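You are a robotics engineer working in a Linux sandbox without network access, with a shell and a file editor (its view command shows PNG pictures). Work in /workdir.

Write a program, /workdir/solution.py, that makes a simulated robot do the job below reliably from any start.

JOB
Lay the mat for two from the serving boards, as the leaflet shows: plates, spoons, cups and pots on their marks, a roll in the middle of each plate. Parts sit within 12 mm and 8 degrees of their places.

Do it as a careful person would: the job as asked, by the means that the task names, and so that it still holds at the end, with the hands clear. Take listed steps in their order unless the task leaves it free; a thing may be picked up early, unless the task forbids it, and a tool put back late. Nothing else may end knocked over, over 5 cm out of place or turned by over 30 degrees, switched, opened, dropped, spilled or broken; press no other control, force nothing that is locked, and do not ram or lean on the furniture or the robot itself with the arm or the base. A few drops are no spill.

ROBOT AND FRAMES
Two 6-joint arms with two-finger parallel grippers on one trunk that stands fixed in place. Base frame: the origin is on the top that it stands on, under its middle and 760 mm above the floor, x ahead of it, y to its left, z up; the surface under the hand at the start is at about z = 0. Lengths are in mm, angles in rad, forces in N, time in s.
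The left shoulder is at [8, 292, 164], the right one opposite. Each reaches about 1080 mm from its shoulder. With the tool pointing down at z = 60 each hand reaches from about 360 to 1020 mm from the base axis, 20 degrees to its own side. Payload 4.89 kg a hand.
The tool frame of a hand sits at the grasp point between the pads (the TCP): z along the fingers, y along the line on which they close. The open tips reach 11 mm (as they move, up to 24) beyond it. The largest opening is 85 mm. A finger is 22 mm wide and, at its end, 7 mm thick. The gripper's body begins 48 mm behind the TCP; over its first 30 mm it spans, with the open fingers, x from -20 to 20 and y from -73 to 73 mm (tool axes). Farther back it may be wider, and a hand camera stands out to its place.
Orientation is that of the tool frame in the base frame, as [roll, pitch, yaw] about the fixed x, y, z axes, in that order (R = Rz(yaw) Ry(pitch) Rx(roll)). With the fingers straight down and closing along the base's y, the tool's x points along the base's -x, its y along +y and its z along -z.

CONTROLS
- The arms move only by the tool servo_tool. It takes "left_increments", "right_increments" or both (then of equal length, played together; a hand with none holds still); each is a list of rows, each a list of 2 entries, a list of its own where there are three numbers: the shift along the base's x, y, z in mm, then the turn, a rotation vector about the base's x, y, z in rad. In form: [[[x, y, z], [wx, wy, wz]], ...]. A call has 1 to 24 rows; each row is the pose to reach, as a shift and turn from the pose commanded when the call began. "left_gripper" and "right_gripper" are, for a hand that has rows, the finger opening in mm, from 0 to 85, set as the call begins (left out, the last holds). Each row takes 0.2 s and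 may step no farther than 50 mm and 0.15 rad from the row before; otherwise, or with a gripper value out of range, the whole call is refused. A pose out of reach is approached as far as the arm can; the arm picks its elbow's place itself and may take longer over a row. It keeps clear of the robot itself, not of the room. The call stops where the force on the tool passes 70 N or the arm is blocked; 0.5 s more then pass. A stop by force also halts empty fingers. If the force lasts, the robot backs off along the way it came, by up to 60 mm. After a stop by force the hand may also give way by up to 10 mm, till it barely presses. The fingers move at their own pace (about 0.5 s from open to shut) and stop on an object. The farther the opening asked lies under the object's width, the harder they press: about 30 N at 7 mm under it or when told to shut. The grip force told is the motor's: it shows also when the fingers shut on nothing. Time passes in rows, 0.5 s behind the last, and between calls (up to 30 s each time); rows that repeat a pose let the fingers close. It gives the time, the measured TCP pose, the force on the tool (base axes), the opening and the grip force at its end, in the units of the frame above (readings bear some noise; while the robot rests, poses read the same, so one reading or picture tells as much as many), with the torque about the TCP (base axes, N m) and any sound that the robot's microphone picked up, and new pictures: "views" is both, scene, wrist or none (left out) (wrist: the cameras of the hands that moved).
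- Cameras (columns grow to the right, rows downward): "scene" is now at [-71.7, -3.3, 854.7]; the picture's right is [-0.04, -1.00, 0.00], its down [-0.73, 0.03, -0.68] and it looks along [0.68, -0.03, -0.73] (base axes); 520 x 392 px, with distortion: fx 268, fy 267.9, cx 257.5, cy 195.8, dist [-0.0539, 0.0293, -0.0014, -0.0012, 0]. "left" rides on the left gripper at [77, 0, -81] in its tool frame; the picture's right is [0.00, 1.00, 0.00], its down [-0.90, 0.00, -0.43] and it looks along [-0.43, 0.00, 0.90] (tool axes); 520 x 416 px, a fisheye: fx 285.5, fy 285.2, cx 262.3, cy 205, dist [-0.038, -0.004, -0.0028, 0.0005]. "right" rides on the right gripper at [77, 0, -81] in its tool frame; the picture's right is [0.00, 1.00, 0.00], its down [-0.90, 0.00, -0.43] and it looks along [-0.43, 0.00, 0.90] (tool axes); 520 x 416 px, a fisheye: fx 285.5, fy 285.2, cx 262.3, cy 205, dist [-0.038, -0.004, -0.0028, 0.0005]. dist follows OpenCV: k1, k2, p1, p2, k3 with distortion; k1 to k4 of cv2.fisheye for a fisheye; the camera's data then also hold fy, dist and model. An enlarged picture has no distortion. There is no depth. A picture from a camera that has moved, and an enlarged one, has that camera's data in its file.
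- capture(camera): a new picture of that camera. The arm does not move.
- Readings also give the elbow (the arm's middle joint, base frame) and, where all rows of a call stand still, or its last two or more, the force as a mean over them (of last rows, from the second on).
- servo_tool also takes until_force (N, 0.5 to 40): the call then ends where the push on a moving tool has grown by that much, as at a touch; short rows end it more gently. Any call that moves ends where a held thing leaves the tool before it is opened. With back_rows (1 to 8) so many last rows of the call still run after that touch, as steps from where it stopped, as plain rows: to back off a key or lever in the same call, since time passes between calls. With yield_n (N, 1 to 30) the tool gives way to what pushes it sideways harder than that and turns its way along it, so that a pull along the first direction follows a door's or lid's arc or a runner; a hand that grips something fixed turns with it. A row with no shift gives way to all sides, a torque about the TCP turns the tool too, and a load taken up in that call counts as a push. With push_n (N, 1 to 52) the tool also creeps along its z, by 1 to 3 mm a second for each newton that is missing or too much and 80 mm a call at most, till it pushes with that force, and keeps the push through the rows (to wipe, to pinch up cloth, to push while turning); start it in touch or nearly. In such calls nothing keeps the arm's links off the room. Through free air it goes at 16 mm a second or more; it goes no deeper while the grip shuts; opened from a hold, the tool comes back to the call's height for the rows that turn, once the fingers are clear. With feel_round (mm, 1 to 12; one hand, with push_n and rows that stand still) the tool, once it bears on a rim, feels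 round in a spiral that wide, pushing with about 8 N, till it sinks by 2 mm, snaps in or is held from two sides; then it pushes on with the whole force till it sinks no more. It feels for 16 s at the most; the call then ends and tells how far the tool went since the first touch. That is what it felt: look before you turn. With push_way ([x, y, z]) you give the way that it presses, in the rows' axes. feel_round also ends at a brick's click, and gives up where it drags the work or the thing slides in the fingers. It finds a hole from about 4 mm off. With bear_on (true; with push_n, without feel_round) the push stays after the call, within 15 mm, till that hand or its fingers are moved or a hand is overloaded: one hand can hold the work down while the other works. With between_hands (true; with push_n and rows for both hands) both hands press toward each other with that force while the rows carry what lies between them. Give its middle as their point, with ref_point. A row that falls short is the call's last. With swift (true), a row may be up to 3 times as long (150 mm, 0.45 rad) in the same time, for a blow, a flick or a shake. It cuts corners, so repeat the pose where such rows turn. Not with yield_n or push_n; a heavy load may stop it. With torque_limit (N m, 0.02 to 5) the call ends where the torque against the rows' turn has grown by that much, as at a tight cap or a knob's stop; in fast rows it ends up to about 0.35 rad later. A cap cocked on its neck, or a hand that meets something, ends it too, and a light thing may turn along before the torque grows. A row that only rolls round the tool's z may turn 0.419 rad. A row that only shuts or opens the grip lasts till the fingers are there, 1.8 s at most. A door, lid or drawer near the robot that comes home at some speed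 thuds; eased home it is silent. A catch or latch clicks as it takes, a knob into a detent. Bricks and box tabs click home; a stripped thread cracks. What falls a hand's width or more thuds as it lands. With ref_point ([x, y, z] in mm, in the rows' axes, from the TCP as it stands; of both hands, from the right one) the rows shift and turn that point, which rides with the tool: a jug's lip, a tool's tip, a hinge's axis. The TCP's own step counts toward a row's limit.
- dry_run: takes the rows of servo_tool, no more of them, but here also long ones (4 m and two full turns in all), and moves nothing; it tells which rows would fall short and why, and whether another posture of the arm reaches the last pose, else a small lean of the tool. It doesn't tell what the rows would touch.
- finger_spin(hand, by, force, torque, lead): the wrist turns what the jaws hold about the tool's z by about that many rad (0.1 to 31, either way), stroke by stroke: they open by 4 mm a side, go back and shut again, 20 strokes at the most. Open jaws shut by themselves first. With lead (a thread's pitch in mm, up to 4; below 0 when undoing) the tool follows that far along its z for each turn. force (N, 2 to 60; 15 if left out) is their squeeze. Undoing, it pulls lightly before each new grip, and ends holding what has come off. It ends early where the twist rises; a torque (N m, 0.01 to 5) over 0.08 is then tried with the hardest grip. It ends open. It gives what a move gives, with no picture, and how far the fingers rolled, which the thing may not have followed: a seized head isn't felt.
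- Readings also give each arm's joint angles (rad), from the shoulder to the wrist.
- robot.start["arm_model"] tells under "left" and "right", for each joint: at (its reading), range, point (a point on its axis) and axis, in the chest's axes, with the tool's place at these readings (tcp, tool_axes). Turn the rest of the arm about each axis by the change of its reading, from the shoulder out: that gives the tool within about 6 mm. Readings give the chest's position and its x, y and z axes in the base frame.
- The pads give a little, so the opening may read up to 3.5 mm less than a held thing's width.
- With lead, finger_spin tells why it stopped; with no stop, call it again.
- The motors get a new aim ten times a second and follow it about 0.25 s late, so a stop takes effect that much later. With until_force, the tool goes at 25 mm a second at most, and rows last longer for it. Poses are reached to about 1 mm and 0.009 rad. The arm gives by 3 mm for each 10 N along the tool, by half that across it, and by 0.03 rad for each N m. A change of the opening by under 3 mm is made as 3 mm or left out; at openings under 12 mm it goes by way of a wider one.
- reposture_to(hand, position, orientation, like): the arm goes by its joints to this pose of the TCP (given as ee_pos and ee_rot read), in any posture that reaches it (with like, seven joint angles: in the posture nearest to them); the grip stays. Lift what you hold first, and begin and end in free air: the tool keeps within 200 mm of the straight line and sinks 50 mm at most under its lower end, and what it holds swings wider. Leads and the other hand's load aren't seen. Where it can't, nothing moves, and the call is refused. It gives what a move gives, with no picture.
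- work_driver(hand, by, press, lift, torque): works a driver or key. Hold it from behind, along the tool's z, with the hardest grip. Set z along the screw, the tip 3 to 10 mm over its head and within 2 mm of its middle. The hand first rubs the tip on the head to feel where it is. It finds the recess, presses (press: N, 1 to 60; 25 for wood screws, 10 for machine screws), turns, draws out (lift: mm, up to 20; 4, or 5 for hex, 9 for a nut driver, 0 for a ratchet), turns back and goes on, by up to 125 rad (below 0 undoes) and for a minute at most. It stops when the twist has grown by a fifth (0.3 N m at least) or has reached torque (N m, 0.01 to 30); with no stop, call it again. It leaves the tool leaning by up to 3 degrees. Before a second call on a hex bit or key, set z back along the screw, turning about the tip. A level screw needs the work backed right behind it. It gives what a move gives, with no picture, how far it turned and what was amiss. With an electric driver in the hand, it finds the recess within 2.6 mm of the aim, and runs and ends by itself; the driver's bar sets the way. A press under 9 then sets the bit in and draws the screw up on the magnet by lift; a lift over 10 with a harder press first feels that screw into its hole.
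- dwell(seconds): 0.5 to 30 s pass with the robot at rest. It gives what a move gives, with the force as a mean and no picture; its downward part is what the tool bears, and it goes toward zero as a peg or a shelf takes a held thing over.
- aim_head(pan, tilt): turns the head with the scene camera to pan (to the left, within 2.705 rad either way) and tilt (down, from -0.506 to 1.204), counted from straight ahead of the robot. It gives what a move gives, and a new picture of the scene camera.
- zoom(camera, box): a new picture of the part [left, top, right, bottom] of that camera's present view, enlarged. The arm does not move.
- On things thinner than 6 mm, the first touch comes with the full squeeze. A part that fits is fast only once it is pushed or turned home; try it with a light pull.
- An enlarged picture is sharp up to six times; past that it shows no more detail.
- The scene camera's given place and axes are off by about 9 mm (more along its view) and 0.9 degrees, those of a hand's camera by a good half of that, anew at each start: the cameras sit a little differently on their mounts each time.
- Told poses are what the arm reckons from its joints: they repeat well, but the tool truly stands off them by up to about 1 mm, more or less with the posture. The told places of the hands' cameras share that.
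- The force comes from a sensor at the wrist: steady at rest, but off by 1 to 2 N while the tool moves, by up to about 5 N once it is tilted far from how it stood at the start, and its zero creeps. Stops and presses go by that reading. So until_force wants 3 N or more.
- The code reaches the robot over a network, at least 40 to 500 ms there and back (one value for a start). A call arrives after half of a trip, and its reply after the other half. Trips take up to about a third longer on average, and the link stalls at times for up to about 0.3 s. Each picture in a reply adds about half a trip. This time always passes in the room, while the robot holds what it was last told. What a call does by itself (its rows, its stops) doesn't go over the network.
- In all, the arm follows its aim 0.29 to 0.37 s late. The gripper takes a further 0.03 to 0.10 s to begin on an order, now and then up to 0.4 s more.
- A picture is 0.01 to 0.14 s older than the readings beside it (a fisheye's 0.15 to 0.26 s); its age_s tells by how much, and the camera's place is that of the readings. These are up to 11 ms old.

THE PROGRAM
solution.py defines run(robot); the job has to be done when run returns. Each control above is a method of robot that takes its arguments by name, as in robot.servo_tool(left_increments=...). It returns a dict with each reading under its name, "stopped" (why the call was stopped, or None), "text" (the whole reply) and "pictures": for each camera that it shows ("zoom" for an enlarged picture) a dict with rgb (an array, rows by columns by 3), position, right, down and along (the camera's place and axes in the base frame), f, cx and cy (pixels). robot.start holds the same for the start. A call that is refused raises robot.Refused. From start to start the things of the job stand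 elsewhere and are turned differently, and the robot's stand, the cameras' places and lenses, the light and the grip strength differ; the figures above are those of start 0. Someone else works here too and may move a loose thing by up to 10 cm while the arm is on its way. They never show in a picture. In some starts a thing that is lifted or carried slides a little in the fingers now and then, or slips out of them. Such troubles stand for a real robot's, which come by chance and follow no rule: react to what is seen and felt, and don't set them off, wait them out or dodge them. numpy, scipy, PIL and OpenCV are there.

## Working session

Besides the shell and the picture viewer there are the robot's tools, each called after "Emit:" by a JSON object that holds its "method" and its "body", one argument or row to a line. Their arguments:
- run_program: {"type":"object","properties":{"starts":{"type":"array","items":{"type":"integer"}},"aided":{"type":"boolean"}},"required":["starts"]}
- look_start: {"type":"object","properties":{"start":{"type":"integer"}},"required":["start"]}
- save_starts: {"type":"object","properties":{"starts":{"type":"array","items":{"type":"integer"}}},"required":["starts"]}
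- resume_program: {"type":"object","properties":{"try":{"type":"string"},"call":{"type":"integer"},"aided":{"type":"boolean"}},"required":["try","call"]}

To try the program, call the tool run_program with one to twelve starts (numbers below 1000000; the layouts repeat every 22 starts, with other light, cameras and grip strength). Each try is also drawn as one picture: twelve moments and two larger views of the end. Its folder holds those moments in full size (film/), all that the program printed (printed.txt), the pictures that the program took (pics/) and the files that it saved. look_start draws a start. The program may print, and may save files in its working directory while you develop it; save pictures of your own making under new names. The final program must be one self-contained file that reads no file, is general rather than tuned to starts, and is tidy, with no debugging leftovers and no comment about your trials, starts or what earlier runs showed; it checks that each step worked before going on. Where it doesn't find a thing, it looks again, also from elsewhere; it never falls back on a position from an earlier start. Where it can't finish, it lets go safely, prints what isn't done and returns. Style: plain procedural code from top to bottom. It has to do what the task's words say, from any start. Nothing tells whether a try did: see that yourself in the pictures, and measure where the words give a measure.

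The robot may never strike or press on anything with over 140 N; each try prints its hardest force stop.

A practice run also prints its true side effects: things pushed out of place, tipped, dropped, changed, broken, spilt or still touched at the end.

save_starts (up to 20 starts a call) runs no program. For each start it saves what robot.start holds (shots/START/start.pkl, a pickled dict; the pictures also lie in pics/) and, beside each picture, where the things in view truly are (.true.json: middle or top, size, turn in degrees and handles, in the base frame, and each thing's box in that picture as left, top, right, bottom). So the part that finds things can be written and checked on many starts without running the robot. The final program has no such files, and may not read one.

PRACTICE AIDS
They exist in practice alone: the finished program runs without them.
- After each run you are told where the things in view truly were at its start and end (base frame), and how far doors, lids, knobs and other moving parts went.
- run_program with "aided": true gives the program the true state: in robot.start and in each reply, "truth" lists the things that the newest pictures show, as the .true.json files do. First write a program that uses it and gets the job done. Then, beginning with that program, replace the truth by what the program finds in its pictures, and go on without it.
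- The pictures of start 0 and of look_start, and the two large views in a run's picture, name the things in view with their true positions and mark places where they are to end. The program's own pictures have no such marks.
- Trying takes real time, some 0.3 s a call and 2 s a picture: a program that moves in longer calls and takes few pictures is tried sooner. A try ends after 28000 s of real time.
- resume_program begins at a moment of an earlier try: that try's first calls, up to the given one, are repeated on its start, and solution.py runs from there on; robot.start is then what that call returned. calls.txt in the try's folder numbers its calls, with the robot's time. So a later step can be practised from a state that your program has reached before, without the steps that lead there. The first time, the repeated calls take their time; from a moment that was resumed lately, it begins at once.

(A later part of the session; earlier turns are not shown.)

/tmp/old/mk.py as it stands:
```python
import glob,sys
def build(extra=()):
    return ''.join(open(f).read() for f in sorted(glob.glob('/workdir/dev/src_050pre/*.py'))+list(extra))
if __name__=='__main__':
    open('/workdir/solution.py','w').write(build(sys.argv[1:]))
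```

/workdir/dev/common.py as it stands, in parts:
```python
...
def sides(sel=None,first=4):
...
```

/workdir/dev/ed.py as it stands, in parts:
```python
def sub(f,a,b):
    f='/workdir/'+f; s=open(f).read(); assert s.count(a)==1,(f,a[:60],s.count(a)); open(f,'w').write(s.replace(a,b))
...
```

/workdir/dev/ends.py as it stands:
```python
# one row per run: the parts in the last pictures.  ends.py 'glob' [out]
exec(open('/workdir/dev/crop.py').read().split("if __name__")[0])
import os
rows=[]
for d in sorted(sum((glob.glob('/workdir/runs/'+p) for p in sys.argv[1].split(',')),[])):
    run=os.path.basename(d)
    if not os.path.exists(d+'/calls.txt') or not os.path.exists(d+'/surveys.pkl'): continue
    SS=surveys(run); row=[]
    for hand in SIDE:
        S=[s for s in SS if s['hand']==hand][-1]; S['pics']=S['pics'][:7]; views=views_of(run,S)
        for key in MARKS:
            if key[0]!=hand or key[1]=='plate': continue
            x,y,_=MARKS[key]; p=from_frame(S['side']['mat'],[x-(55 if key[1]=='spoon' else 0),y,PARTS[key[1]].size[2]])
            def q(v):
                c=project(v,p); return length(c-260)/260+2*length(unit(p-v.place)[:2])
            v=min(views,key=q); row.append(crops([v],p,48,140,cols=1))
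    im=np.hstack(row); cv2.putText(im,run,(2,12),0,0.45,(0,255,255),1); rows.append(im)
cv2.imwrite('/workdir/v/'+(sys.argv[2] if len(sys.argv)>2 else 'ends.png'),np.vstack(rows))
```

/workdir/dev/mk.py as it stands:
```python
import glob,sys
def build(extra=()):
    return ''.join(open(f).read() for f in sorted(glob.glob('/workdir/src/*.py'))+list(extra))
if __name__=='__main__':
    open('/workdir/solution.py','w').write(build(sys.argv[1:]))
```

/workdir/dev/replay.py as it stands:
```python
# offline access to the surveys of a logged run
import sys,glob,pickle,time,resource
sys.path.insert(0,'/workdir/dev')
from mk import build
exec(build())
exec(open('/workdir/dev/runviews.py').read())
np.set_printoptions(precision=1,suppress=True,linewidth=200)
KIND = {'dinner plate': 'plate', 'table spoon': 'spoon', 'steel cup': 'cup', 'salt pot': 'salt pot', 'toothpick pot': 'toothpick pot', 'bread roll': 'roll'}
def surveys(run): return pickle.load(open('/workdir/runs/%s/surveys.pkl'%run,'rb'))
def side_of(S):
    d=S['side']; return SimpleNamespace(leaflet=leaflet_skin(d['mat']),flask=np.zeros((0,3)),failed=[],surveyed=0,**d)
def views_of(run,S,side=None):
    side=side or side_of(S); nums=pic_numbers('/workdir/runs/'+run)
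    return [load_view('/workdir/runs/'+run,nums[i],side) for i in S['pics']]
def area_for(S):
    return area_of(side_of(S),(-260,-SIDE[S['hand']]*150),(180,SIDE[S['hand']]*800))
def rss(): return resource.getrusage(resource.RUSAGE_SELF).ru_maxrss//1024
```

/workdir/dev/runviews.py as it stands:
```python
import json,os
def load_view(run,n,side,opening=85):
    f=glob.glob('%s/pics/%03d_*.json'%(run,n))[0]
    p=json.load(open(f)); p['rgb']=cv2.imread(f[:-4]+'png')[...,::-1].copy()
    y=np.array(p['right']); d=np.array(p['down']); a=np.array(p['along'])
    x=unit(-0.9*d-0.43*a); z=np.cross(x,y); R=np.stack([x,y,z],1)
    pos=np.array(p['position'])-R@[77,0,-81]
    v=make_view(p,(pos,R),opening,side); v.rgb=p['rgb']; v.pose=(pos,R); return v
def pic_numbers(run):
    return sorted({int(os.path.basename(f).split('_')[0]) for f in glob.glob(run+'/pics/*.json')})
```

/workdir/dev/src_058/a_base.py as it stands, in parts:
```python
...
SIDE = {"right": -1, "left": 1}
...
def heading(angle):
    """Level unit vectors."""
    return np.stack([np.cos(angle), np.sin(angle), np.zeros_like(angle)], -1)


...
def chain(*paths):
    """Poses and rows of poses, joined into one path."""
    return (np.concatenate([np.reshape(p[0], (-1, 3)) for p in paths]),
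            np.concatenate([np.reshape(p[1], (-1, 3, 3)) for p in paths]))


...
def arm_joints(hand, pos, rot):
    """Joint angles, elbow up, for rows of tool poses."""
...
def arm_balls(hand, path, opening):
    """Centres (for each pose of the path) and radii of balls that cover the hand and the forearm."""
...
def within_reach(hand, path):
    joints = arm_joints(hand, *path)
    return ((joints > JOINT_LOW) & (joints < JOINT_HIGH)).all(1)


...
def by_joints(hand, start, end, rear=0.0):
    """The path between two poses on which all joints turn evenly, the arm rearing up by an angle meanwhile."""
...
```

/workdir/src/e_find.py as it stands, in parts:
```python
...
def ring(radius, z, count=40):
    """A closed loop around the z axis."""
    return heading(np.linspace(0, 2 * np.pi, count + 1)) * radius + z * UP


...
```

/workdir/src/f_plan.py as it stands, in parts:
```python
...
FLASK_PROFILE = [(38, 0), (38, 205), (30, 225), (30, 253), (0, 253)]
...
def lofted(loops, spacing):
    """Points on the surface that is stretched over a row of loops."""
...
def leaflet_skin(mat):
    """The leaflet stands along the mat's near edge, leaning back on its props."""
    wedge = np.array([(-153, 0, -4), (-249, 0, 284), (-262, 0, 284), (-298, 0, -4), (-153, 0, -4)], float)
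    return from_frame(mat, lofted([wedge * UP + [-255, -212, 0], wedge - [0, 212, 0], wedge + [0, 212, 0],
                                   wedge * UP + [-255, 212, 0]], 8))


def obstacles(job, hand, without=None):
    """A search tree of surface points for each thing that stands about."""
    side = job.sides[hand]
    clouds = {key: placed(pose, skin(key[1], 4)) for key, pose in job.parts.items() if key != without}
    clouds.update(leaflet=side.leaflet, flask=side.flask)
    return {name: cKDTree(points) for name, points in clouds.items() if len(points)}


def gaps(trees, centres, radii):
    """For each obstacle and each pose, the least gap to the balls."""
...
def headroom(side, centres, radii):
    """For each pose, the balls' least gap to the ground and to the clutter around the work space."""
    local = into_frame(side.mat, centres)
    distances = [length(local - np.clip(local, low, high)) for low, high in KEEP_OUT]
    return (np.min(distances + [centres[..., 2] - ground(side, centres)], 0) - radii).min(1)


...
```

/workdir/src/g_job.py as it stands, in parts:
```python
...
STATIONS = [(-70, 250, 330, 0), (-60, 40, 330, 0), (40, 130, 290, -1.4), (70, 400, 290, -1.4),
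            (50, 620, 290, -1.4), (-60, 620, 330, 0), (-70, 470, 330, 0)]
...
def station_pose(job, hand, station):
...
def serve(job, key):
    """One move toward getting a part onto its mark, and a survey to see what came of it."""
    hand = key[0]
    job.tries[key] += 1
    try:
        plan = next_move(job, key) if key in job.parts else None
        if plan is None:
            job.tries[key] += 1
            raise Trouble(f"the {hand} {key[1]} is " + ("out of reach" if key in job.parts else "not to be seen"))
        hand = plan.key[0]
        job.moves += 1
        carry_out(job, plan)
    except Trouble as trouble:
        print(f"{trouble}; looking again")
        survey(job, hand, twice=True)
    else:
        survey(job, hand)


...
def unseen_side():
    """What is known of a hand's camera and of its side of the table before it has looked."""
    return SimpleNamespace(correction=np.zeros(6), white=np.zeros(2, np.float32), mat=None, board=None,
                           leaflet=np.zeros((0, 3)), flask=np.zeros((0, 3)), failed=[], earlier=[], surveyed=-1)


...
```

```bash
cd /workdir && OMP_NUM_THREADS=1 timeout 400 python dev/ends.py '061_*,062_*'; ls runs/062_start114; tail -3 runs/062_start114/log.txt 2>/dev/null | cut -c1-160; for s in 116 112 109 118; do echo == $s; grep -B9 "TROUBLE" runs/062_start$s/log.txt | grep -v "print\|locate" | cut -c1-210; done
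```

```text
== 116
[100] MOVE ('left', 'plate') cost 70 [690.8 462.7  21.5] -> [786.8  77.4  17.5] tool [745.2 557.1  39.3] [-3.8 -6.6 -6.4] [758.7 182.7  35.3] [ 2.  -7.4 -6.4] lift 200
[102]     servo l 11 uf 3.5 pos [762.5 586.5  78.6] F [1.4 1.2 0.5] w 24.1 ff 0.1 |  []
[103]     close look True [-0.8 -1.1 -0.7] 0.27
[104]     servo l 15 uf 3.5 pos [745.7 557.9  39.9] F [1.3 1.5 0.4] w 24.1 ff 0.0 |  []
[105]     servo l 4 uf None pos [745.2 557.3  41.7] F [0.3 1.1 4.8] w 14.4 ff 36.9 |  []
[107]     servo l 12 uf None pos [744.7 557.3 239.4] F [1.5 1.1 0. ] w 0.0 ff 29.2 | stopped in row 12 (left hand): the held thing left the tool; the comma []
[107]     holds False 0.0 29.2 [1.5 1.1 0. ] [-6. 15. -9.]
[107]     holds False 0.0 29.2 [1.5 1.1 0. ] [-6. 15. -9.]
[108]     servo l 4 uf None pos [744.7 557.4 239.4] F [1.4 1.2 0.1] w 24.1 ff 0.1 |  []
[109] TROUBLE the left hand was held up on its way (it fell short)
== 112
[171] MOVE ('left', 'spoon') cost 63 [722.  279.6  13. ] -> [799.8 225.6  12.5] tool [722.  279.6  35.2] [  0.   0. -10.] [799.8 225.6  34.7] [  0.   0. -10.] lift 70
[174]     servo l 11 uf 3.5 pos [721.6 280.   80. ] F [-0.5 -0.8 -0.5] w 22.5 ff 0.2 |  []
[175]     close look True [ 0.2 -1.   0.9] 0.25
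[176]     servo l 13 uf 3.5 pos [721.9 279.6  35.3] F [-0.5 -0.9 -0.3] w 22.5 ff 0.2 |  []
[177]     servo l 4 uf None pos [721.8 279.6  35.4] F [-0.2 -0.7  0. ] w 8.4 ff 35.7 |  []
[179]     servo l 8 uf None pos [722.7 279.3 105.3] F [-0.7 -1.1 -1.1] w 0.0 ff 29.2 | stopped in row 8 (left hand): the held thing left the tool; the comman []
[179]     holds False 0.0 29.2 [-0.7 -1.1 -1.1] [16. -9. -1.]
[179]     holds False 0.0 29.2 [-0.7 -1.1 -1.1] [16. -9. -1.]
[180]     servo l 4 uf None pos [722.7 279.3 105.3] F [-0.8 -1.3 -1.2] w 16.8 ff 0.0 |  []
[181] TROUBLE the left hand was held up on its way (stopped in row 8 (left hand): the held thing left the tool; the commanded pose is now the measured one)
--
[239]     servo l 10 uf 3.5 pos [691.4 413.4  80.3] F [-0.4 -0.7  0. ] w 22.1 ff 0.1 |  []
[240]     close look True [-1.8 -0.  -0.2] 0.25
[241]     servo l 13 uf 3.5 pos [691.4 414.3  34.8] F [-0.4 -0.8  0.1] w 22.1 ff 0.0 |  []
[242]     servo l 4 uf None pos [691.4 414.3  35. ] F [-0.4 -0.8  0.2] w 8.4 ff 35.5 |  []
[246]     servo l 23 uf 3.5 pos [800.  226.1  85.2] F [-0.9 -0.3 -0.9] w 8.4 ff 35.7 | stopped in row 15 (left hand): the force on the tool changed by as muc []
[247]     servo l 10 uf 3.5 pos [799.9 226.2  81.6] F [-0.6 -0.5 -1.1] w 8.4 ff 36.1 | stopped in row 3 (left hand): the force on the tool changed by as much []
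[250]     servo l 23 uf 3.5 pos [691.8 413.7  41.4] F [-0.3 -0.8  1.1] w 8.4 ff 35.3 | stopped in row 23 (left hand): the force on the tool changed by as muc []
[251]     servo l 2 uf 3.5 pos [691.8 413.8  41.4] F [-0.7 -0.8  0.9] w 8.4 ff 35.7 | stopped in row 2 (left hand): the force on the tool changed by as much []
[252]     servo l 4 uf None pos [691.8 413.7  41.4] F [-0.6 -0.7  0.3] w 17.2 ff 0.0 |  []
[253] TROUBLE something is in the way of the spoon
--
[306]      plate         [786.7  82.1  17.5] yaw -45.0 tilt 0 sc 0.52 ON 
[306]      spoon         [800.5 227.5  11.5] yaw -179.6 tilt 0 sc 0.38 ON 
[306]      cup           [885.4 300.8  43.5] yaw 1.8 tilt 0 sc 0.36    
[306]      toothpick pot [852.7 468.7  45.1] yaw 25.7 tilt 0 sc 0.36    
[306]      roll          [870.8 402.   28.1] yaw 179.4 tilt 0 sc 0.49    
[306] MOVE ('right', 'cup') cost 43 [ 811.5 -649.3   44.2] -> [651.8 -74.5  40. ] tool [ 811.5 -649.3   60.2] [-1.7  1.8 -9.7] [651.8 -74.5  56. ] [-2.5 -0.  -9.7] lift 130
[308]     servo r 6 uf 3.5 pos [ 812.2 -648.8  105.1] F [-0.7  0.6 -0.1] w 74.3 ff 0.1 |  []
[309]     close look False [ 22.9 -73.2   0.4] 0.07
[310] TROUBLE the cup is not where it was seen
== 109
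[246] MOVE ('left', 'toothpick pot') cost 52 [851.5 537.3  44.1] -> [640.7  -1.2  41. ] tool [851.5 537.3  60.1] [-1.9  1.6 -9.7] [640.7  -1.2  57. ] [-1.2  2.1 -9.7] lift 100
[248]     servo l 6 uf 3.5 pos [851.1 537.7 104.7] F [-0.3 -0.5  0.8] w 56.3 ff 0.0 |  []
[249]     close look True [ 2.1 -2.   0.2] 0.45
[250]     servo l 13 uf 3.5 pos [852.1 536.9  60.3] F [ 0.4 -1.9 -0.3] w 56.3 ff 0.0 |  []
[251]     servo l 4 uf None pos [852.2 536.9  60.4] F [ 0.1 -2.1  0.4] w 36.0 ff 32.2 |  []
[254]     servo l 14 uf None pos [785.9 371.2 159.9] F [ 0.1 -1.2  1.1] w 27.2 ff 0.0 | stopped in row 9 (left hand): the held thing left the tool; the comman []
[260]     holds False 27.2 0.1 [ 0.5 -1.3  1.3] [ 9.  3. -1.]
[266]     holds False 27.2 0.0 [ 0.4 -1.3  1.3] [ 9.  2. -2.]
[267]     servo l 4 uf None pos [786.  371.2 159.8] F [ 0.1 -1.4  1.2] w 48.4 ff 0.0 |  []
[268] TROUBLE the left hand was held up on its way (stopped in row 9 (left hand): the held thing left the tool; the commanded pose is now the measured one)
== 118
[232] MOVE ('right', 'salt pot') cost 29 [ 886.3 -653.7   45.5] -> [ 641.  -417.3   41. ] tool [ 886.3 -653.7   61.5] [ 1.7  1.8 -9.7] [ 641.  -417.3   57. ] [ 1.2  2.1 -9.7] lift 45
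[234]     servo r 6 uf 3.5 pos [ 886.8 -653.8  106.3] F [-0.2 -0.8  0.8] w 56.2 ff 0.1 |  []
[235]     close look True [-0.4 -0.5  0.4] 0.37
[236]     servo r 13 uf 3.5 pos [ 886.7 -653.2   62.1] F [-0.8 -0.5  0.7] w 56.2 ff 0.1 |  []
[237]     servo r 4 uf None pos [ 886.7 -653.2   61.8] F [-1.  -0.2  0.8] w 35.7 ff 35.4 |  []
[240]     servo r 18 uf None pos [ 692.3 -466.9  108.3] F [-0.7 -1.   0.9] w 27.0 ff 0.1 | stopped in row 14 (right hand): the held thing left the tool; the comm []
[246]     holds False 27.0 0.0 [-0.2 -0.8  0.6] [ 8. -6.  6.]
[252]     holds False 27.0 0.1 [-0.4 -0.9  0.5] [10. -9.  5.]
[253]     servo r 4 uf None pos [ 692.6 -467.   108.3] F [-0.2 -1.   0.1] w 47.9 ff 0.1 |  []
[254] TROUBLE the right hand was held up on its way (stopped in row 14 (right hand): the held thing left the tool; the commanded pose is now the measured one)ls: cannot access 'runs/062_start114': No such file or directory
```

View /workdir/v/ends.png

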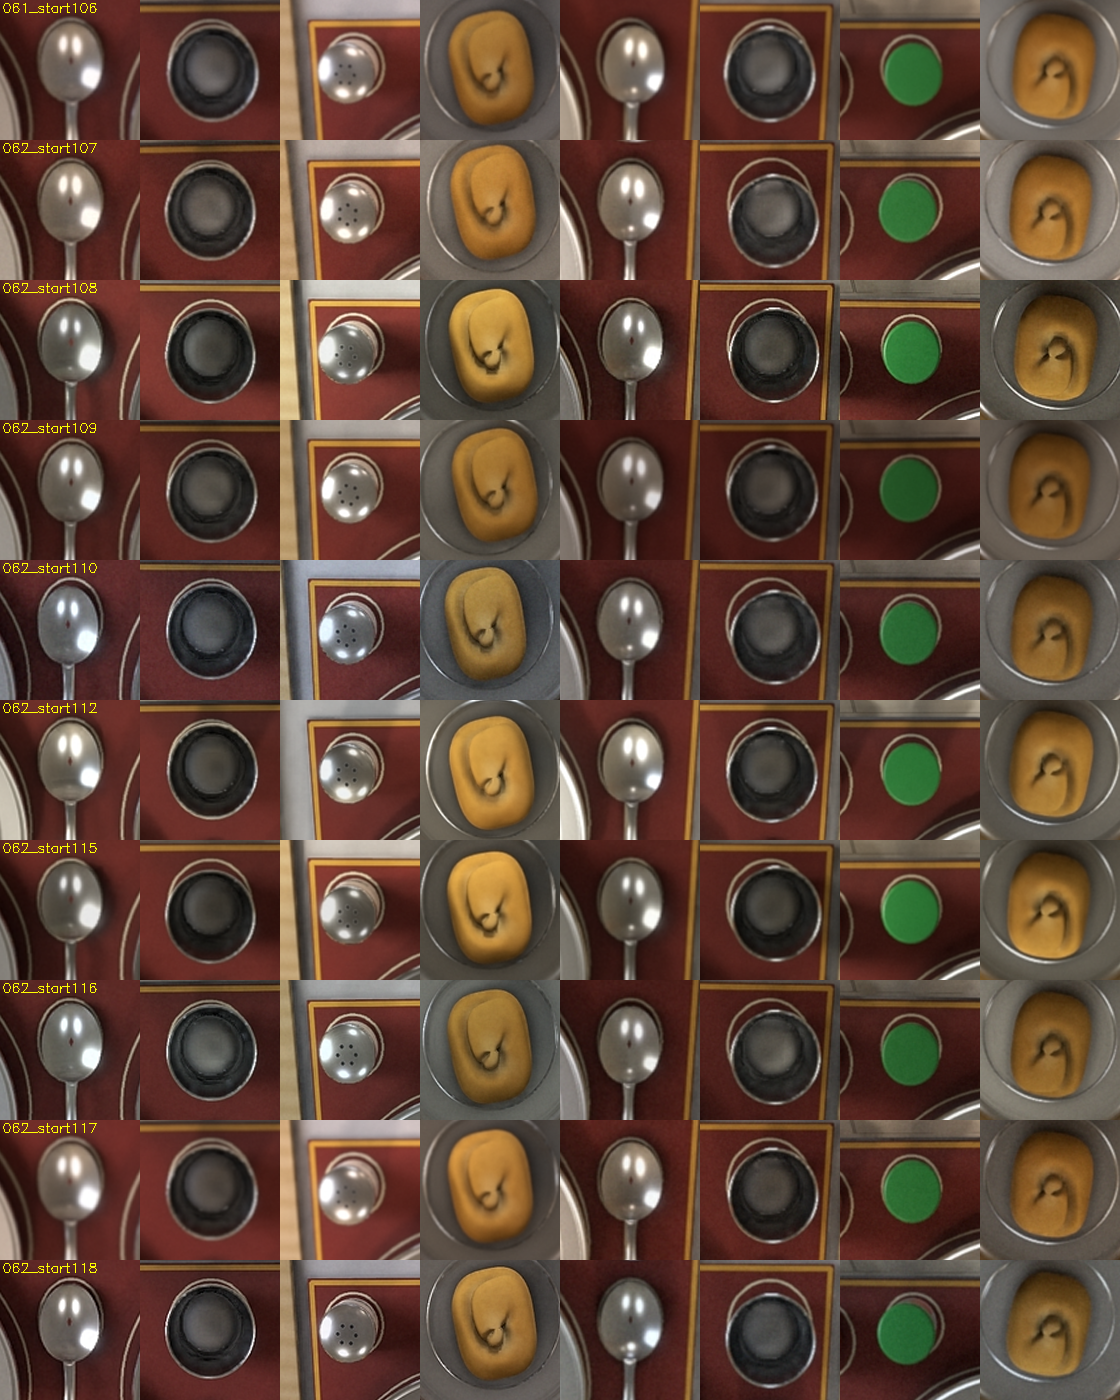

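```bash
cd /workdir && cat > dev/t_stn.py <<'E'
exec(open('/workdir/dev/replay.py').read())
bad=0;n=0;worst=[]
for y0,hand in product((-140,10),SIDE):
    job=SimpleNamespace(parts={},sides={hand:unseen_side()}); side=job.sides[hand]
    side.mat=np.array([760,y0,4,0.]); side.leaflet=leaflet_skin(side.mat)
    if hand=='left': side.flask=np.array([600,y0+695,0])+lofted([ring(*s) for s in FLASK_PROFILE],6)
    trees=obstacles(job,hand); home=station_pose(job,hand,STATIONS[-1])
    for px,py in product(np.linspace(-260,180,5),np.linspace(-150,800,8)):
        prev=home
        for yaw in (-1.4,-.5,.5,1.4,None):
            if yaw is None: goal=home
            else:
                x,y,_=np.array([px,py,0])-120*heading(yaw); goal=station_pose(job,hand,(x,y,330,yaw))
            path=by_joints(hand,prev,goal); c,r=arm_balls(hand,path,85)
            g=min(gaps(trees,c,r).min(),headroom(side,c,r).min()); ok=within_reach(hand,path).all(); n+=1
            if not ok or g<10: bad+=1; worst.append((round(g,1),ok,hand,y0,px,round(py),yaw,arm_joints(hand,*chain(goal))[0].round(2).tolist()))
            prev=goal
print(bad,n)
for w in sorted(worst,key=lambda w:(w[1],w[0]))[:25]: print(w)
E
OMP_NUM_THREADS=1 timeout 500 python dev/t_stn.py
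```

```text
0 800
```

```bash
cd /workdir && python - <<'E'
import sys; sys.path.insert(0,'dev')
from ed import *
sub('src/g_job.py','''    except Trouble as trouble:
        print(f"{trouble}; looking again")''','''    except (Trouble, job.robot.Refused) as trouble:
        print(f"{trouble}; looking again")''')
E
python dev/mk.py dev/log.py && python -c "import ast;ast.parse(open('/workdir/solution.py').read())"; df -h /workdir | tail -1; du -sh runs
```

```text
/dev/vda        252G  8.0G   74G  10% /
6.5G	runs
```

Emit:
{"method": "run_program", "body": {
  "starts": [119,121,122,123,124,125,126,127,128,129]
}}

```text
start 119: the program ran to its end; ended at 767 s after 345 calls; force stops 0; side effects: none; picture: runs/063_start119/film.png
truly, at the start (base frame, mm): dinner plate middle [650.0, -627.0, 22.0], turned -175.0 degrees; table spoon middle [704.0, -354.0, 14.0], turned -7.0 degrees; steel cup middle [884.0, -366.0, 44.0], turned 127.0 degrees; bread roll middle [866.0, -481.0, 28.0], turned 2.0 degrees; salt pot middle [886.0, -604.0, 45.0], turned 113.0 degrees; dinner plate middle [690.0, 463.0, 22.0], turned 90.0 degrees; table spoon middle [718.0, 276.0, 13.0], turned -17.0 degrees; steel cup middle [880.0, 293.0, 44.0], turned 178.0 degrees; bread roll middle [920.0, 400.0, 26.0], turned -86.0 degrees; toothpick pot middle [870.0, 480.0, 45.0], turned 90.0 degrees; table laying leaflet middle [535.0, -40.0, 143.0], turned 90.0 degrees; printed table mat middle [760.0, -40.0, 2.0], turned 90.0 degrees; left serving board middle [725.0, -510.0, 4.0], turned 90.0 degrees; right serving board middle [740.0, 430.0, 4.0], turned 90.0 degrees; bag of rolls middle [253.0, 80.0, 30.0]; pot holder middle [292.0, 287.0, 9.0]
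truly, at the end (base frame, mm): dinner plate middle [787.0, -224.0, 18.0], turned -145.0 degrees; table spoon middle [799.0, -76.0, 12.0], turned 180.0 degrees; steel cup middle [650.0, -76.0, 40.0], turned 160.0 degrees; bread roll middle [786.0, -221.0, 27.0], turned 91.0 degrees; salt pot middle [640.0, -317.0, 41.0], turned 131.0 degrees; dinner plate middle [786.0, 74.0, 18.0], turned -15.0 degrees; table spoon middle [797.0, 225.0, 12.0], turned 179.0 degrees; steel cup middle [651.0, 224.0, 40.0], turned 171.0 degrees; bread roll middle [786.0, 76.0, 27.0], turned 89.0 degrees; toothpick pot middle [641.0, 0.0, 41.0], turned 43.0 degrees; left serving board middle [725.0, -510.0, 4.0], turned 90.0 degrees; right serving board middle [740.0, 430.0, 4.0], turned 90.0 degrees; drinking bottle middle [570.0, 785.0, 117.0], turned -90.0 degrees; red cloth middle [408.0, -651.0, 13.0], its own corners [[357.0, -520.0, 3.0], [330.0, -669.0, 6.0], [351.0, -742.0, 23.0], [466.0, -549.0, 21.0]], 51% lying open
the mat is laid

start 121: the program ran to its end; ended at 1051 s after 424 calls; force stops 0; side effects: none; picture: runs/063_start121/film.png
truly, at the start (base frame, mm): dinner plate middle [665.0, -663.0, 22.0], turned 170.0 degrees; table spoon middle [643.0, -482.0, 16.0], turned -1.0 degrees; steel cup middle [883.0, -481.0, 44.0], turned 2.0 degrees; bread roll middle [884.0, -596.0, 28.0], turned -159.0 degrees; salt pot middle [799.0, -489.0, 45.0], turned -106.0 degrees; dinner plate middle [690.0, 363.0, 22.0], turned 90.0 degrees; table spoon middle [702.0, 142.0, 14.0], turned 114.0 degrees; steel cup middle [872.0, 198.0, 44.0], turned 174.0 degrees; bread roll middle [903.0, 301.0, 28.0], turned -11.0 degrees; toothpick pot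 middle [801.0, 182.0, 45.0], turned 166.0 degrees; left serving board middle [720.0, -614.0, 4.0], turned 89.0 degrees; table laying leaflet middle [535.0, -140.0, 143.0], turned 90.0 degrees; pot holder middle [292.0, 187.0, 9.0]; printed table mat middle [760.0, -140.0, 2.0], turned 90.0 degrees; right serving board middle [740.0, 330.0, 4.0], turned 90.0 degrees; bag of rolls middle [253.0, -20.0, 30.0]
truly, at the end (base frame, mm): dinner plate middle [783.0, -325.0, 18.0], turned 155.0 degrees; table spoon middle [799.0, -177.0, 12.0], turned 180.0 degrees; steel cup middle [651.0, -176.0, 40.0], turned 31.0 degrees; bread roll middle [784.0, -324.0, 27.0], turned 90.0 degrees; salt pot middle [643.0, -417.0, 41.0], turned -106.0 degrees; dinner plate middle [785.0, -20.0, 18.0], turned 149.0 degrees; table spoon middle [799.0, 124.0, 12.0], turned -180.0 degrees; steel cup middle [652.0, 123.0, 40.0], turned 170.0 degrees; bread roll middle [785.0, -20.0, 27.0], turned 91.0 degrees; toothpick pot middle [642.0, -100.0, 41.0], turned 161.0 degrees; orange flask middle [600.0, 555.0, 124.0], turned -90.0 degrees; left serving board middle [720.0, -614.0, 4.0], turned 89.0 degrees; right serving board middle [740.0, 330.0, 4.0], turned 90.0 degrees
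the toothpick pot is not where it was seen; looking again
the mat is laid

start 122: the program ran to its end; ended at 1255 s after 534 calls; force stops 0; side effects: none; picture: runs/063_start122/film.png
truly, at the start (base frame, mm): dinner plate middle [675.0, -543.0, 22.0], turned 90.0 degrees; table spoon middle [705.0, -385.0, 16.0], turned 180.0 degrees; steel cup middle [874.0, -348.0, 43.0], turned 76.0 degrees; bread roll middle [855.0, -480.0, 28.0], turned 180.0 degrees; salt pot middle [847.0, -637.0, 45.0], turned 111.0 degrees; dinner plate middle [690.0, 463.0, 22.0], turned 90.0 degrees; table spoon middle [692.0, 246.0, 14.0], turned 109.0 degrees; steel cup middle [882.0, 302.0, 44.0], turned 95.0 degrees; bread roll middle [925.0, 448.0, 25.0], turned -78.0 degrees; toothpick pot middle [857.0, 545.0, 45.0], turned -130.0 degrees; table laying leaflet middle [535.0, -40.0, 143.0], turned 90.0 degrees; left serving board middle [725.0, -510.0, 4.0], turned 90.0 degrees; printed table mat middle [760.0, -40.0, 2.0], turned 90.0 degrees; bag of snacks middle [296.0, -96.0, 32.0]; bag of rolls middle [253.0, 80.0, 30.0]; red cloth middle [408.0, -651.0, 13.0], its own corners [[357.0, -520.0, 3.0], [331.0, -669.0, 6.0], [351.0, -742.0, 23.0], [466.0, -549.0, 21.0]], 51% lying open
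truly, at the end (base frame, mm): dinner plate middle [785.0, -224.0, 18.0], turned 105.0 degrees; table spoon middle [798.0, -76.0, 12.0], turned -179.0 degrees; steel cup middle [650.0, -75.0, 40.0], turned -42.0 degrees; bread roll middle [786.0, -222.0, 27.0], turned 92.0 degrees; salt pot middle [643.0, -318.0, 41.0], turned 140.0 degrees; dinner plate middle [787.0, 80.0, 18.0], turned -15.0 degrees; table spoon middle [798.0, 224.0, 12.0], turned 180.0 degrees; steel cup middle [653.0, 223.0, 40.0], turned 86.0 degrees; bread roll middle [791.0, 78.0, 27.0], turned 88.0 degrees; toothpick pot middle [644.0, -1.0, 41.0], turned -161.0 degrees; left serving board middle [725.0, -510.0, 4.0], turned 90.0 degrees; right serving board middle [740.0, 430.0, 4.0], turned 90.0 degrees
the right hand was held up on its way (stopped in row 9 (right hand): the held thing left the tool; the commanded pose is now the measured one); looking again
the plate is not where it was seen; looking again
the mat is laid

start 123: the program ran to its end; ended at 811 s after 310 calls; force stops 0; side effects: none; picture: runs/063_start123/film.png
truly, at the start (base frame, mm): dinner plate middle [675.0, -543.0, 22.0], turned 90.0 degrees; table spoon middle [644.0, -335.0, 13.0], turned -41.0 degrees; steel cup middle [877.0, -366.0, 44.0], turned 23.0 degrees; bread roll middle [855.0, -480.0, 28.0], turned 180.0 degrees; salt pot middle [773.0, -374.0, 45.0], turned -20.0 degrees; dinner plate middle [690.0, 463.0, 22.0], turned 90.0 degrees; table spoon middle [676.0, 276.0, 13.0], turned -162.0 degrees; steel cup middle [899.0, 282.0, 44.0], turned 145.0 degrees; bread roll middle [869.0, 422.0, 28.0], turned -177.0 degrees; toothpick pot middle [891.0, 558.0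, 45.0], turned -169.0 degrees; table laying leaflet middle [535.0, -40.0, 143.0], turned 90.0 degrees; left serving board middle [725.0, -510.0, 4.0], turned 90.0 degrees; pot holder middle [292.0, 287.0, 9.0]; red cloth middle [408.0, -651.0, 13.0], its own corners [[357.0, -520.0, 3.0], [330.0, -669.0, 6.0], [351.0, -742.0, 23.0], [466.0, -549.0, 21.0]], 51% lying open; bag of rolls middle [253.0, 80.0, 30.0]; toothpick tube middle [263.0, -211.0, 11.0], turned -44.0 degrees
truly, at the end (base frame, mm): dinner plate middle [785.0, -225.0, 18.0], turned 105.0 degrees; table spoon middle [797.0, -75.0, 12.0], turned 179.0 degrees; steel cup middle [653.0, -76.0, 40.0], turned 55.0 degrees; bread roll middle [784.0, -223.0, 27.0], turned 91.0 degrees; salt pot middle [641.0, -317.0, 41.0], turned -24.0 degrees; dinner plate middle [786.0, 81.0, 18.0], turned 119.0 degrees; table spoon middle [798.0, 225.0, 12.0], turned 180.0 degrees; steel cup middle [651.0, 225.0, 40.0], turned 134.0 degrees; bread roll middle [785.0, 79.0, 27.0], turned 89.0 degrees; toothpick pot middle [642.0, 0.0, 41.0], turned -168.0 degrees; left serving board middle [725.0, -510.0, 4.0], turned 90.0 degrees; right serving board middle [740.0, 430.0, 4.0], turned 90.0 degrees; red cloth middle [408.0, -651.0, 13.0], its own corners [[357.0, -520.0, 3.0], [330.0, -669.0, 6.0], [351.0, -742.0, 23.0], [466.0, -549.0, 21.0]], 51% lying open
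the mat is laid

start 124: the program ran to its end; ended at 765 s after 348 calls; force stops 0; side effects: none; picture: runs/063_start124/film.png
truly, at the start (base frame, mm): dinner plate middle [675.0, -543.0, 22.0], turned 90.0 degrees; table spoon middle [705.0, -385.0, 16.0], turned 180.0 degrees; steel cup middle [842.0, -343.0, 42.0], turned 0.0 degrees; bread roll middle [908.0, -477.0, 26.0], turned 145.0 degrees; salt pot middle [859.0, -643.0, 45.0], turned -48.0 degrees; dinner plate middle [618.0, 484.0, 22.0], turned -3.0 degrees; table spoon middle [689.0, 316.0, 16.0], turned 179.0 degrees; steel cup middle [862.0, 315.0, 44.0], turned -3.0 degrees; bread roll middle [862.0, 486.0, 28.0], turned -168.0 degrees; toothpick pot middle [856.0, 560.0, 45.0], turned 60.0 degrees; table laying leaflet middle [535.0, -40.0, 143.0], turned 90.0 degrees; left serving board middle [725.0, -510.0, 4.0], turned 90.0 degrees; right serving board middle [712.0, 441.0, 4.0], turned 89.0 degrees; printed table mat middle [760.0, -40.0, 2.0], turned 90.0 degrees; pot holder middle [292.0, 287.0, 9.0]; red cloth middle [408.0, -651.0, 13.0], its own corners [[357.0, -520.0, 3.0], [330.0, -669.0, 6.0], [351.0, -742.0, 23.0], [466.0, -549.0, 21.0]], 51% lying open
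truly, at the end (base frame, mm): dinner plate middle [784.0, -225.0, 18.0], turned 92.0 degrees; table spoon middle [799.0, -76.0, 12.0], turned 179.0 degrees; steel cup middle [653.0, -76.0, 40.0], turned 32.0 degrees; bread roll middle [783.0, -225.0, 27.0], turned 91.0 degrees; salt pot middle [638.0, -322.0, 41.0], turned -18.0 degrees; dinner plate middle [784.0, 81.0, 18.0], turned 55.0 degrees; table spoon middle [800.0, 225.0, 12.0], turned -180.0 degrees; steel cup middle [654.0, 224.0, 40.0], turned -11.0 degrees; bread roll middle [785.0, 80.0, 27.0], turned 90.0 degrees; toothpick pot middle [643.0, -2.0, 41.0], turned 62.0 degrees; orange flask middle [600.0, 655.0, 124.0], turned -90.0 degrees; right serving board middle [712.0, 441.0, 4.0], turned 89.0 degrees; left serving board middle [725.0, -510.0, 4.0], turned 90.0 degrees; red cloth middle [408.0, -651.0, 13.0], its own corners [[357.0, -520.0, 3.0], [330.0, -669.0, 6.0], [351.0, -742.0, 23.0], [466.0, -549.0, 21.0]], 51% lying open
the mat is laid

start 125: the program ran to its end; ended at 815 s after 364 calls; force stops 0; side effects: none; picture: runs/063_start125/film.png
truly, at the start (base frame, mm): dinner plate middle [675.0, -593.0, 22.0], turned 90.0 degrees; table spoon middle [705.0, -435.0, 16.0], turned 180.0 degrees; steel cup middle [876.0, -403.0, 43.0], turned 118.0 degrees; bread roll middle [879.0, -585.0, 28.0], turned 132.0 degrees; salt pot middle [886.0, -673.0, 45.0], turned 11.0 degrees; dinner plate middle [666.0, 407.0, 22.0], turned -179.0 degrees; table spoon middle [673.0, 210.0, 13.0], turned 34.0 degrees; steel cup middle [836.0, 267.0, 44.0], turned -151.0 degrees; bread roll middle [870.0, 350.0, 28.0], turned 180.0 degrees; toothpick pot middle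 [880.0, 451.0, 45.0], turned 36.0 degrees; table laying leaflet middle [535.0, -90.0, 143.0], turned 90.0 degrees; left serving board middle [725.0, -560.0, 4.0], turned 90.0 degrees; printed table mat middle [760.0, -90.0, 2.0], turned 90.0 degrees; bag of rolls middle [253.0, 30.0, 30.0]; pot holder middle [292.0, 237.0, 9.0]; bag of snacks middle [296.0, -146.0, 32.0]
truly, at the end (base frame, mm): dinner plate middle [787.0, -274.0, 18.0], turned 105.0 degrees; table spoon middle [798.0, -126.0, 12.0], turned 180.0 degrees; steel cup middle [651.0, -126.0, 40.0], turned 169.0 degrees; bread roll middle [788.0, -273.0, 27.0], turned 89.0 degrees; salt pot middle [643.0, -367.0, 41.0], turned 21.0 degrees; dinner plate middle [783.0, 28.0, 18.0], turned -121.0 degrees; table spoon middle [800.0, 173.0, 12.0], turned 180.0 degrees; steel cup middle [653.0, 173.0, 40.0], turned -154.0 degrees; bread roll middle [786.0, 29.0, 27.0], turned 91.0 degrees; toothpick pot middle [641.0, -52.0, 41.0], turned 0.0 degrees; orange flask middle [600.0, 605.0, 124.0], turned -90.0 degrees; left serving board middle [725.0, -560.0, 4.0], turned 90.0 degrees; right serving board middle [740.0, 380.0, 4.0], turned 90.0 degrees
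the mat is laid

start 126: the program ran to its end; ended at 829 s after 369 calls; force stops 0; side effects: none; picture: runs/063_start126/film.png
truly, at the start (base frame, mm): dinner plate middle [658.0, -592.0, 22.0], turned 170.0 degrees; table spoon middle [753.0, -367.0, 13.0], turned 37.0 degrees; steel cup middle [884.0, -409.0, 44.0], turned -171.0 degrees; bread roll middle [912.0, -495.0, 25.0], turned -3.0 degrees; salt pot middle [828.0, -545.0, 45.0], turned -110.0 degrees; dinner plate middle [690.0, 463.0, 22.0], turned 90.0 degrees; table spoon middle [720.0, 305.0, 16.0], turned 180.0 degrees; steel cup middle [883.0, 287.0, 44.0], turned -13.0 degrees; bread roll middle [870.0, 400.0, 28.0], turned 180.0 degrees; toothpick pot middle [902.0, 478.0, 45.0], turned -161.0 degrees; table laying leaflet middle [535.0, -40.0, 143.0], turned 90.0 degrees; printed table mat middle [760.0, -40.0, 2.0], turned 90.0 degrees; left serving board middle [725.0, -510.0, 4.0], turned 90.0 degrees; toothpick tube middle [263.0, -211.0, 11.0], turned -44.0 degrees; toothpick middle [264.0, -214.0, 5.0], turned -133.0 degrees; toothpick middle [262.0, -212.0, 7.0], turned -133.0 degrees
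truly, at the end (base frame, mm): dinner plate middle [786.0, -225.0, 18.0], turned -175.0 degrees; table spoon middle [799.0, -77.0, 12.0], turned 180.0 degrees; steel cup middle [653.0, -76.0, 40.0], turned -138.0 degrees; bread roll middle [788.0, -226.0, 27.0], turned 91.0 degrees; salt pot middle [643.0, -318.0, 41.0], turned -96.0 degrees; dinner plate middle [784.0, 78.0, 18.0], turned 133.0 degrees; table spoon middle [799.0, 224.0, 12.0], turned 180.0 degrees; steel cup middle [653.0, 223.0, 40.0], turned -26.0 degrees; bread roll middle [786.0, 78.0, 27.0], turned 91.0 degrees; toothpick pot middle [643.0, -1.0, 41.0], turned -161.0 degrees; left serving board middle [725.0, -510.0, 4.0], turned 90.0 degrees; right serving board middle [740.0, 430.0, 4.0], turned 90.0 degrees
the mat is laid

start 127: the program ran to its end; ended at 1087 s after 425 calls; force stops 0; side effects: none; picture: runs/063_start127/film.png
truly, at the start (base frame, mm): dinner plate middle [675.0, -543.0, 22.0], turned 90.0 degrees; table spoon middle [667.0, -387.0, 16.0], turned -4.0 degrees; steel cup middle [879.0, -351.0, 43.0], turned -176.0 degrees; bread roll middle [855.0, -480.0, 28.0], turned 180.0 degrees; salt pot middle [892.0, -557.0, 45.0], turned -155.0 degrees; dinner plate middle [690.0, 463.0, 22.0], turned 90.0 degrees; table spoon middle [660.0, 267.0, 10.0], turned 1.0 degrees; steel cup middle [907.0, 323.0, 44.0], turned 152.0 degrees; bread roll middle [870.0, 400.0, 28.0], turned 180.0 degrees; toothpick pot middle [833.0, 632.0, 18.0], turned 3.0 degrees; table laying leaflet middle [535.0, -40.0, 143.0], turned 90.0 degrees; left serving board middle [725.0, -510.0, 4.0], turned 90.0 degrees; toothpick tube middle [263.0, -211.0,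 11.0], turned -44.0 degrees; bag of snacks middle [296.0, -96.0, 32.0]; bag of rolls middle [253.0, 80.0, 30.0]; toothpick middle [265.0, -214.0, 5.0], turned -133.0 degrees
truly, at the end (base frame, mm): dinner plate middle [785.0, -219.0, 18.0], turned 102.0 degrees; table spoon middle [798.0, -76.0, 12.0], turned -180.0 degrees; steel cup middle [652.0, -75.0, 40.0], turned -110.0 degrees; bread roll middle [785.0, -220.0, 27.0], turned 89.0 degrees; salt pot middle [642.0, -317.0, 41.0], turned -141.0 degrees; dinner plate middle [790.0, 81.0, 18.0], turned 106.0 degrees; table spoon middle [799.0, 224.0, 12.0], turned 180.0 degrees; steel cup middle [652.0, 225.0, 40.0], turned 140.0 degrees; bread roll middle [789.0, 79.0, 27.0], turned 88.0 degrees; toothpick pot middle [641.0, -1.0, 41.0], turned 111.0 degrees; left serving board middle [725.0, -510.0, 4.0], turned 90.0 degrees; right serving board middle [740.0, 430.0, 4.0], turned 90.0 degrees; red cloth middle [408.0, -651.0, 13.0], its own corners [[357.0, -520.0, 3.0], [331.0, -669.0, 6.0], [351.0, -742.0, 23.0], [466.0, -549.0, 21.0]], 51% lying open
the mat is laid

start 128: the program ran to its end; ended at 745 s after 336 calls; force stops 0; side effects: none; picture: runs/063_start128/film.png
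truly, at the start (base frame, mm): dinner plate middle [675.0, -543.0, 22.0], turned 90.0 degrees; table spoon middle [705.0, -385.0, 16.0], turned 180.0 degrees; steel cup middle [874.0, -349.0, 43.0], turned 72.0 degrees; bread roll middle [911.0, -469.0, 25.0], turned 144.0 degrees; salt pot middle [852.0, -579.0, 45.0], turned 14.0 degrees; dinner plate middle [690.0, 463.0, 22.0], turned 90.0 degrees; table spoon middle [606.0, 258.0, 13.0], turned 35.0 degrees; steel cup middle [882.0, 283.0, 44.0], turned 14.0 degrees; bread roll middle [870.0, 400.0, 28.0], turned 180.0 degrees; toothpick pot middle [875.0, 552.0, 45.0], turned -168.0 degrees; table laying leaflet middle [535.0, -40.0, 143.0], turned 90.0 degrees; left serving board middle [725.0, -510.0, 4.0], turned 90.0 degrees; red cloth middle [408.0, -651.0, 13.0], its own corners [[357.0, -520.0, 3.0], [330.0, -669.0, 6.0], [351.0, -742.0, 23.0], [466.0, -549.0, 21.0]], 51% lying open; printed table mat middle [760.0, -40.0, 2.0], turned 90.0 degrees; toothpick tube middle [263.0, -211.0, 11.0], turned -44.0 degrees; toothpick middle [264.0, -214.0, 5.0], turned -133.0 degrees
truly, at the end (base frame, mm): dinner plate middle [786.0, -226.0, 18.0], turned 91.0 degrees; table spoon middle [799.0, -76.0, 12.0], turned -180.0 degrees; steel cup middle [652.0, -76.0, 40.0], turned 125.0 degrees; bread roll middle [784.0, -225.0, 27.0], turned 91.0 degrees; salt pot middle [642.0, -317.0, 41.0], turned 28.0 degrees; dinner plate middle [788.0, 82.0, 18.0], turned 137.0 degrees; table spoon middle [797.0, 224.0, 12.0], turned 180.0 degrees; steel cup middle [651.0, 223.0, 40.0], turned 15.0 degrees; bread roll middle [786.0, 80.0, 27.0], turned 90.0 degrees; toothpick pot middle [641.0, -1.0, 41.0], turned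 164.0 degrees; left serving board middle [725.0, -510.0, 4.0], turned 90.0 degrees; right serving board middle [740.0, 430.0, 4.0], turned 90.0 degrees
the mat is laid

start 129: the program ran to its end; ended at 702 s after 318 calls; force stops 0; side effects: none; picture: runs/063_start129/film.png
truly, at the start (base frame, mm): dinner plate middle [647.0, -567.0, 22.0], turned -81.0 degrees; table spoon middle [700.0, -387.0, 16.0], turned -180.0 degrees; steel cup middle [850.0, -396.0, 44.0], turned 90.0 degrees; bread roll middle [851.0, -481.0, 28.0], turned -180.0 degrees; salt pot middle [836.0, -637.0, 45.0], turned 32.0 degrees; dinner plate middle [690.0, 463.0, 22.0], turned 90.0 degrees; table spoon middle [669.0, 276.0, 13.0], turned -169.0 degrees; steel cup middle [900.0, 281.0, 44.0], turned -38.0 degrees; bread roll middle [870.0, 400.0, 28.0], turned 180.0 degrees; toothpick pot middle [855.0, 543.0, 45.0], turned -65.0 degrees; left serving board middle [721.0, -512.0, 4.0], turned 90.0 degrees; table laying leaflet middle [535.0, -40.0, 143.0], turned 90.0 degrees; bag of rolls middle [253.0, 80.0, 30.0]; red cloth middle [408.0, -651.0, 13.0], its own corners [[357.0, -520.0, 3.0], [330.0, -669.0, 6.0], [351.0, -742.0, 23.0], [466.0, -549.0, 21.0]], 51% lying open; printed table mat middle [760.0, -40.0, 2.0], turned 90.0 degrees; pot holder middle [292.0, 287.0, 9.0]
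truly, at the end (base frame, mm): dinner plate middle [785.0, -226.0, 18.0], turned -97.0 degrees; table spoon middle [799.0, -76.0, 12.0], turned 180.0 degrees; steel cup middle [652.0, -76.0, 40.0], turned 123.0 degrees; bread roll middle [786.0, -223.0, 27.0], turned 90.0 degrees; salt pot middle [642.0, -318.0, 41.0], turned 51.0 degrees; dinner plate middle [789.0, 82.0, 18.0], turned 121.0 degrees; table spoon middle [799.0, 224.0, 12.0], turned 180.0 degrees; steel cup middle [653.0, 225.0, 40.0], turned -39.0 degrees; bread roll middle [788.0, 80.0, 27.0], turned 90.0 degrees; toothpick pot middle [642.0, 0.0, 41.0], turned -97.0 degrees; left serving board middle [721.0, -512.0, 4.0], turned 90.0 degrees; right serving board middle [740.0, 430.0, 4.0], turned 90.0 degrees
the mat is laid
```

```bash
cd /workdir && OMP_NUM_THREADS=1 timeout 400 python dev/ends.py '063_*'; for s in 122; do echo == $s; grep  "TROUBLE\|MOVE\|MISSING\|close look F" runs/063_start$s/log.txt | cut -c1-130; done; for d in runs/06[23]_*; do echo -n "$(basename $d) moves $(grep -c MOVE $d/log.txt) locates $(grep -c locate $d/log.txt); "; done
```

```text
== 122
[38] MOVE ('right', 'cup') cost 109 [ 872.7 -348.    43.6] -> [ 856.1 -562.2   42. ] tool [ 873.5 -345.7   59.4] [-0.5 -1.4 -9.9] 
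[59] TROUBLE the right hand was held up on its way (stopped in row 9 (right hand): the held thing left the tool; the commanded pos
[97] MOVE ('right', 'plate') cost 71 [ 675.7 -543.1   21.5] -> [ 787.3 -222.1   17.5] tool [ 647.5 -648.3   39.3] [ 2.   7.4 -6.4]
[100]     close look False [-29.8  52.1   0.7] 0.08
[101] TROUBLE the plate is not where it was seen
[129]      MISSING ('right', 'spoon') 0.14904212470810616
[148]      MISSING ('right', 'spoon') 0.15109762461068627
[162]      MISSING ('right', 'spoon') 0.136081183810824
[181]      MISSING ('right', 'spoon') 0.14537763406313717
[181] MOVE ('right', 'plate') cost 37 [ 666.  -491.8   21.5] -> [ 787.3 -222.1   17.5] tool [ 611.8 -585.4   37.3] [ 4.2  7.3 -5.4
[217] MOVE ('left', 'spoon') cost 124 [693.6 245.7  13.7] -> [692.4 315.8  16.5] tool [693.6 245.7  35.2] [  0.   0. -10.] [692.4 
[242] MOVE ('left', 'plate') cost 62 [690.6 463.3  21.5] -> [787.6  78.1  17.5] tool [613.5 386.2  39.3] [ 5.4  5.4 -6.4] [733.1 1
[269] MOVE ('right', 'spoon') cost 41 [ 702.2 -399.5   14.7] -> [800.4 -76.4  12.5] tool [ 702.2 -399.5   35.2] [  0.   0. -10.] [
[304] MOVE ('left', 'spoon') cost 48 [694.4 316.6  14.5] -> [800.5 224.3  12.5] tool [694.4 316.6  35.2] [  0.   0. -10.] [800.5 2
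[329] MOVE ('right', 'cup') cost 59 [ 874.  -412.2   33.4] -> [653.2 -76.3  40. ] tool [ 874.1 -418.2   33.4] [-0.1  5.7 -8.2] [65
[365] MOVE ('left', 'cup') cost 25 [881.6 303.1  43.8] -> [653.3 223.9  40. ] tool [881.6 303.1  59.8] [  0.   0. -10.] [653.3 223
[390] MOVE ('left', 'toothpick pot') cost 55 [857.1 547.9  44.1] -> [643.5  -0.5  41. ] tool [857.1 547.9  60.1] [-2.2  1.2 -9.7] 
[416] MOVE ('right', 'salt pot') cost 25 [ 847.7 -637.4   46.4] -> [ 643.1 -317.2   41. ] tool [ 847.7 -637.4   62.4] [ 2.1  1.3 -
[441] MOVE ('right', 'roll') cost 47 [ 855.9 -479.9   29. ] -> [ 786.7 -223.2   26.5] tool [ 855.9 -479.9   36. ] [  0.   0. -10.]
[467] MOVE ('right', 'roll') cost 39 [ 787.8 -222.2   28. ] -> [ 786.7 -223.3   26.5] tool [ 787.8 -222.2   35. ] [  0.   0. -10.]
[493] MOVE ('left', 'roll') cost 57 [925.1 448.1  25.7] -> [788.1  79.2  26.5] tool [925.1 448.1  32.7] [  0.   0. -10.] [788.1  7
062_start107 moves 11 locates 15; 062_start108 moves 11 locates 14; 062_start109 moves 14 locates 20; 062_start110 moves 10 locates 13; 062_start112 moves 17 locates 20; 062_start115 moves 11 locates 14; 062_start116 moves 12 locates 17; 062_start117 moves 12 locates 15; 062_start118 moves 11 locates 15; 063_start119 moves 11 locates 14; 063_start121 moves 13 locates 19; 063_start122 moves 14 locates 24; 063_start123 moves 10 locates 13; 063_start124 moves 11 locates 15; 063_start125 moves 12 locates 15; 063_start126 moves 11 locates 17; 063_start127 moves 12 locates 21; 063_start128 moves 11 locates 14; 063_start129 moves 10 locates 14; 
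```

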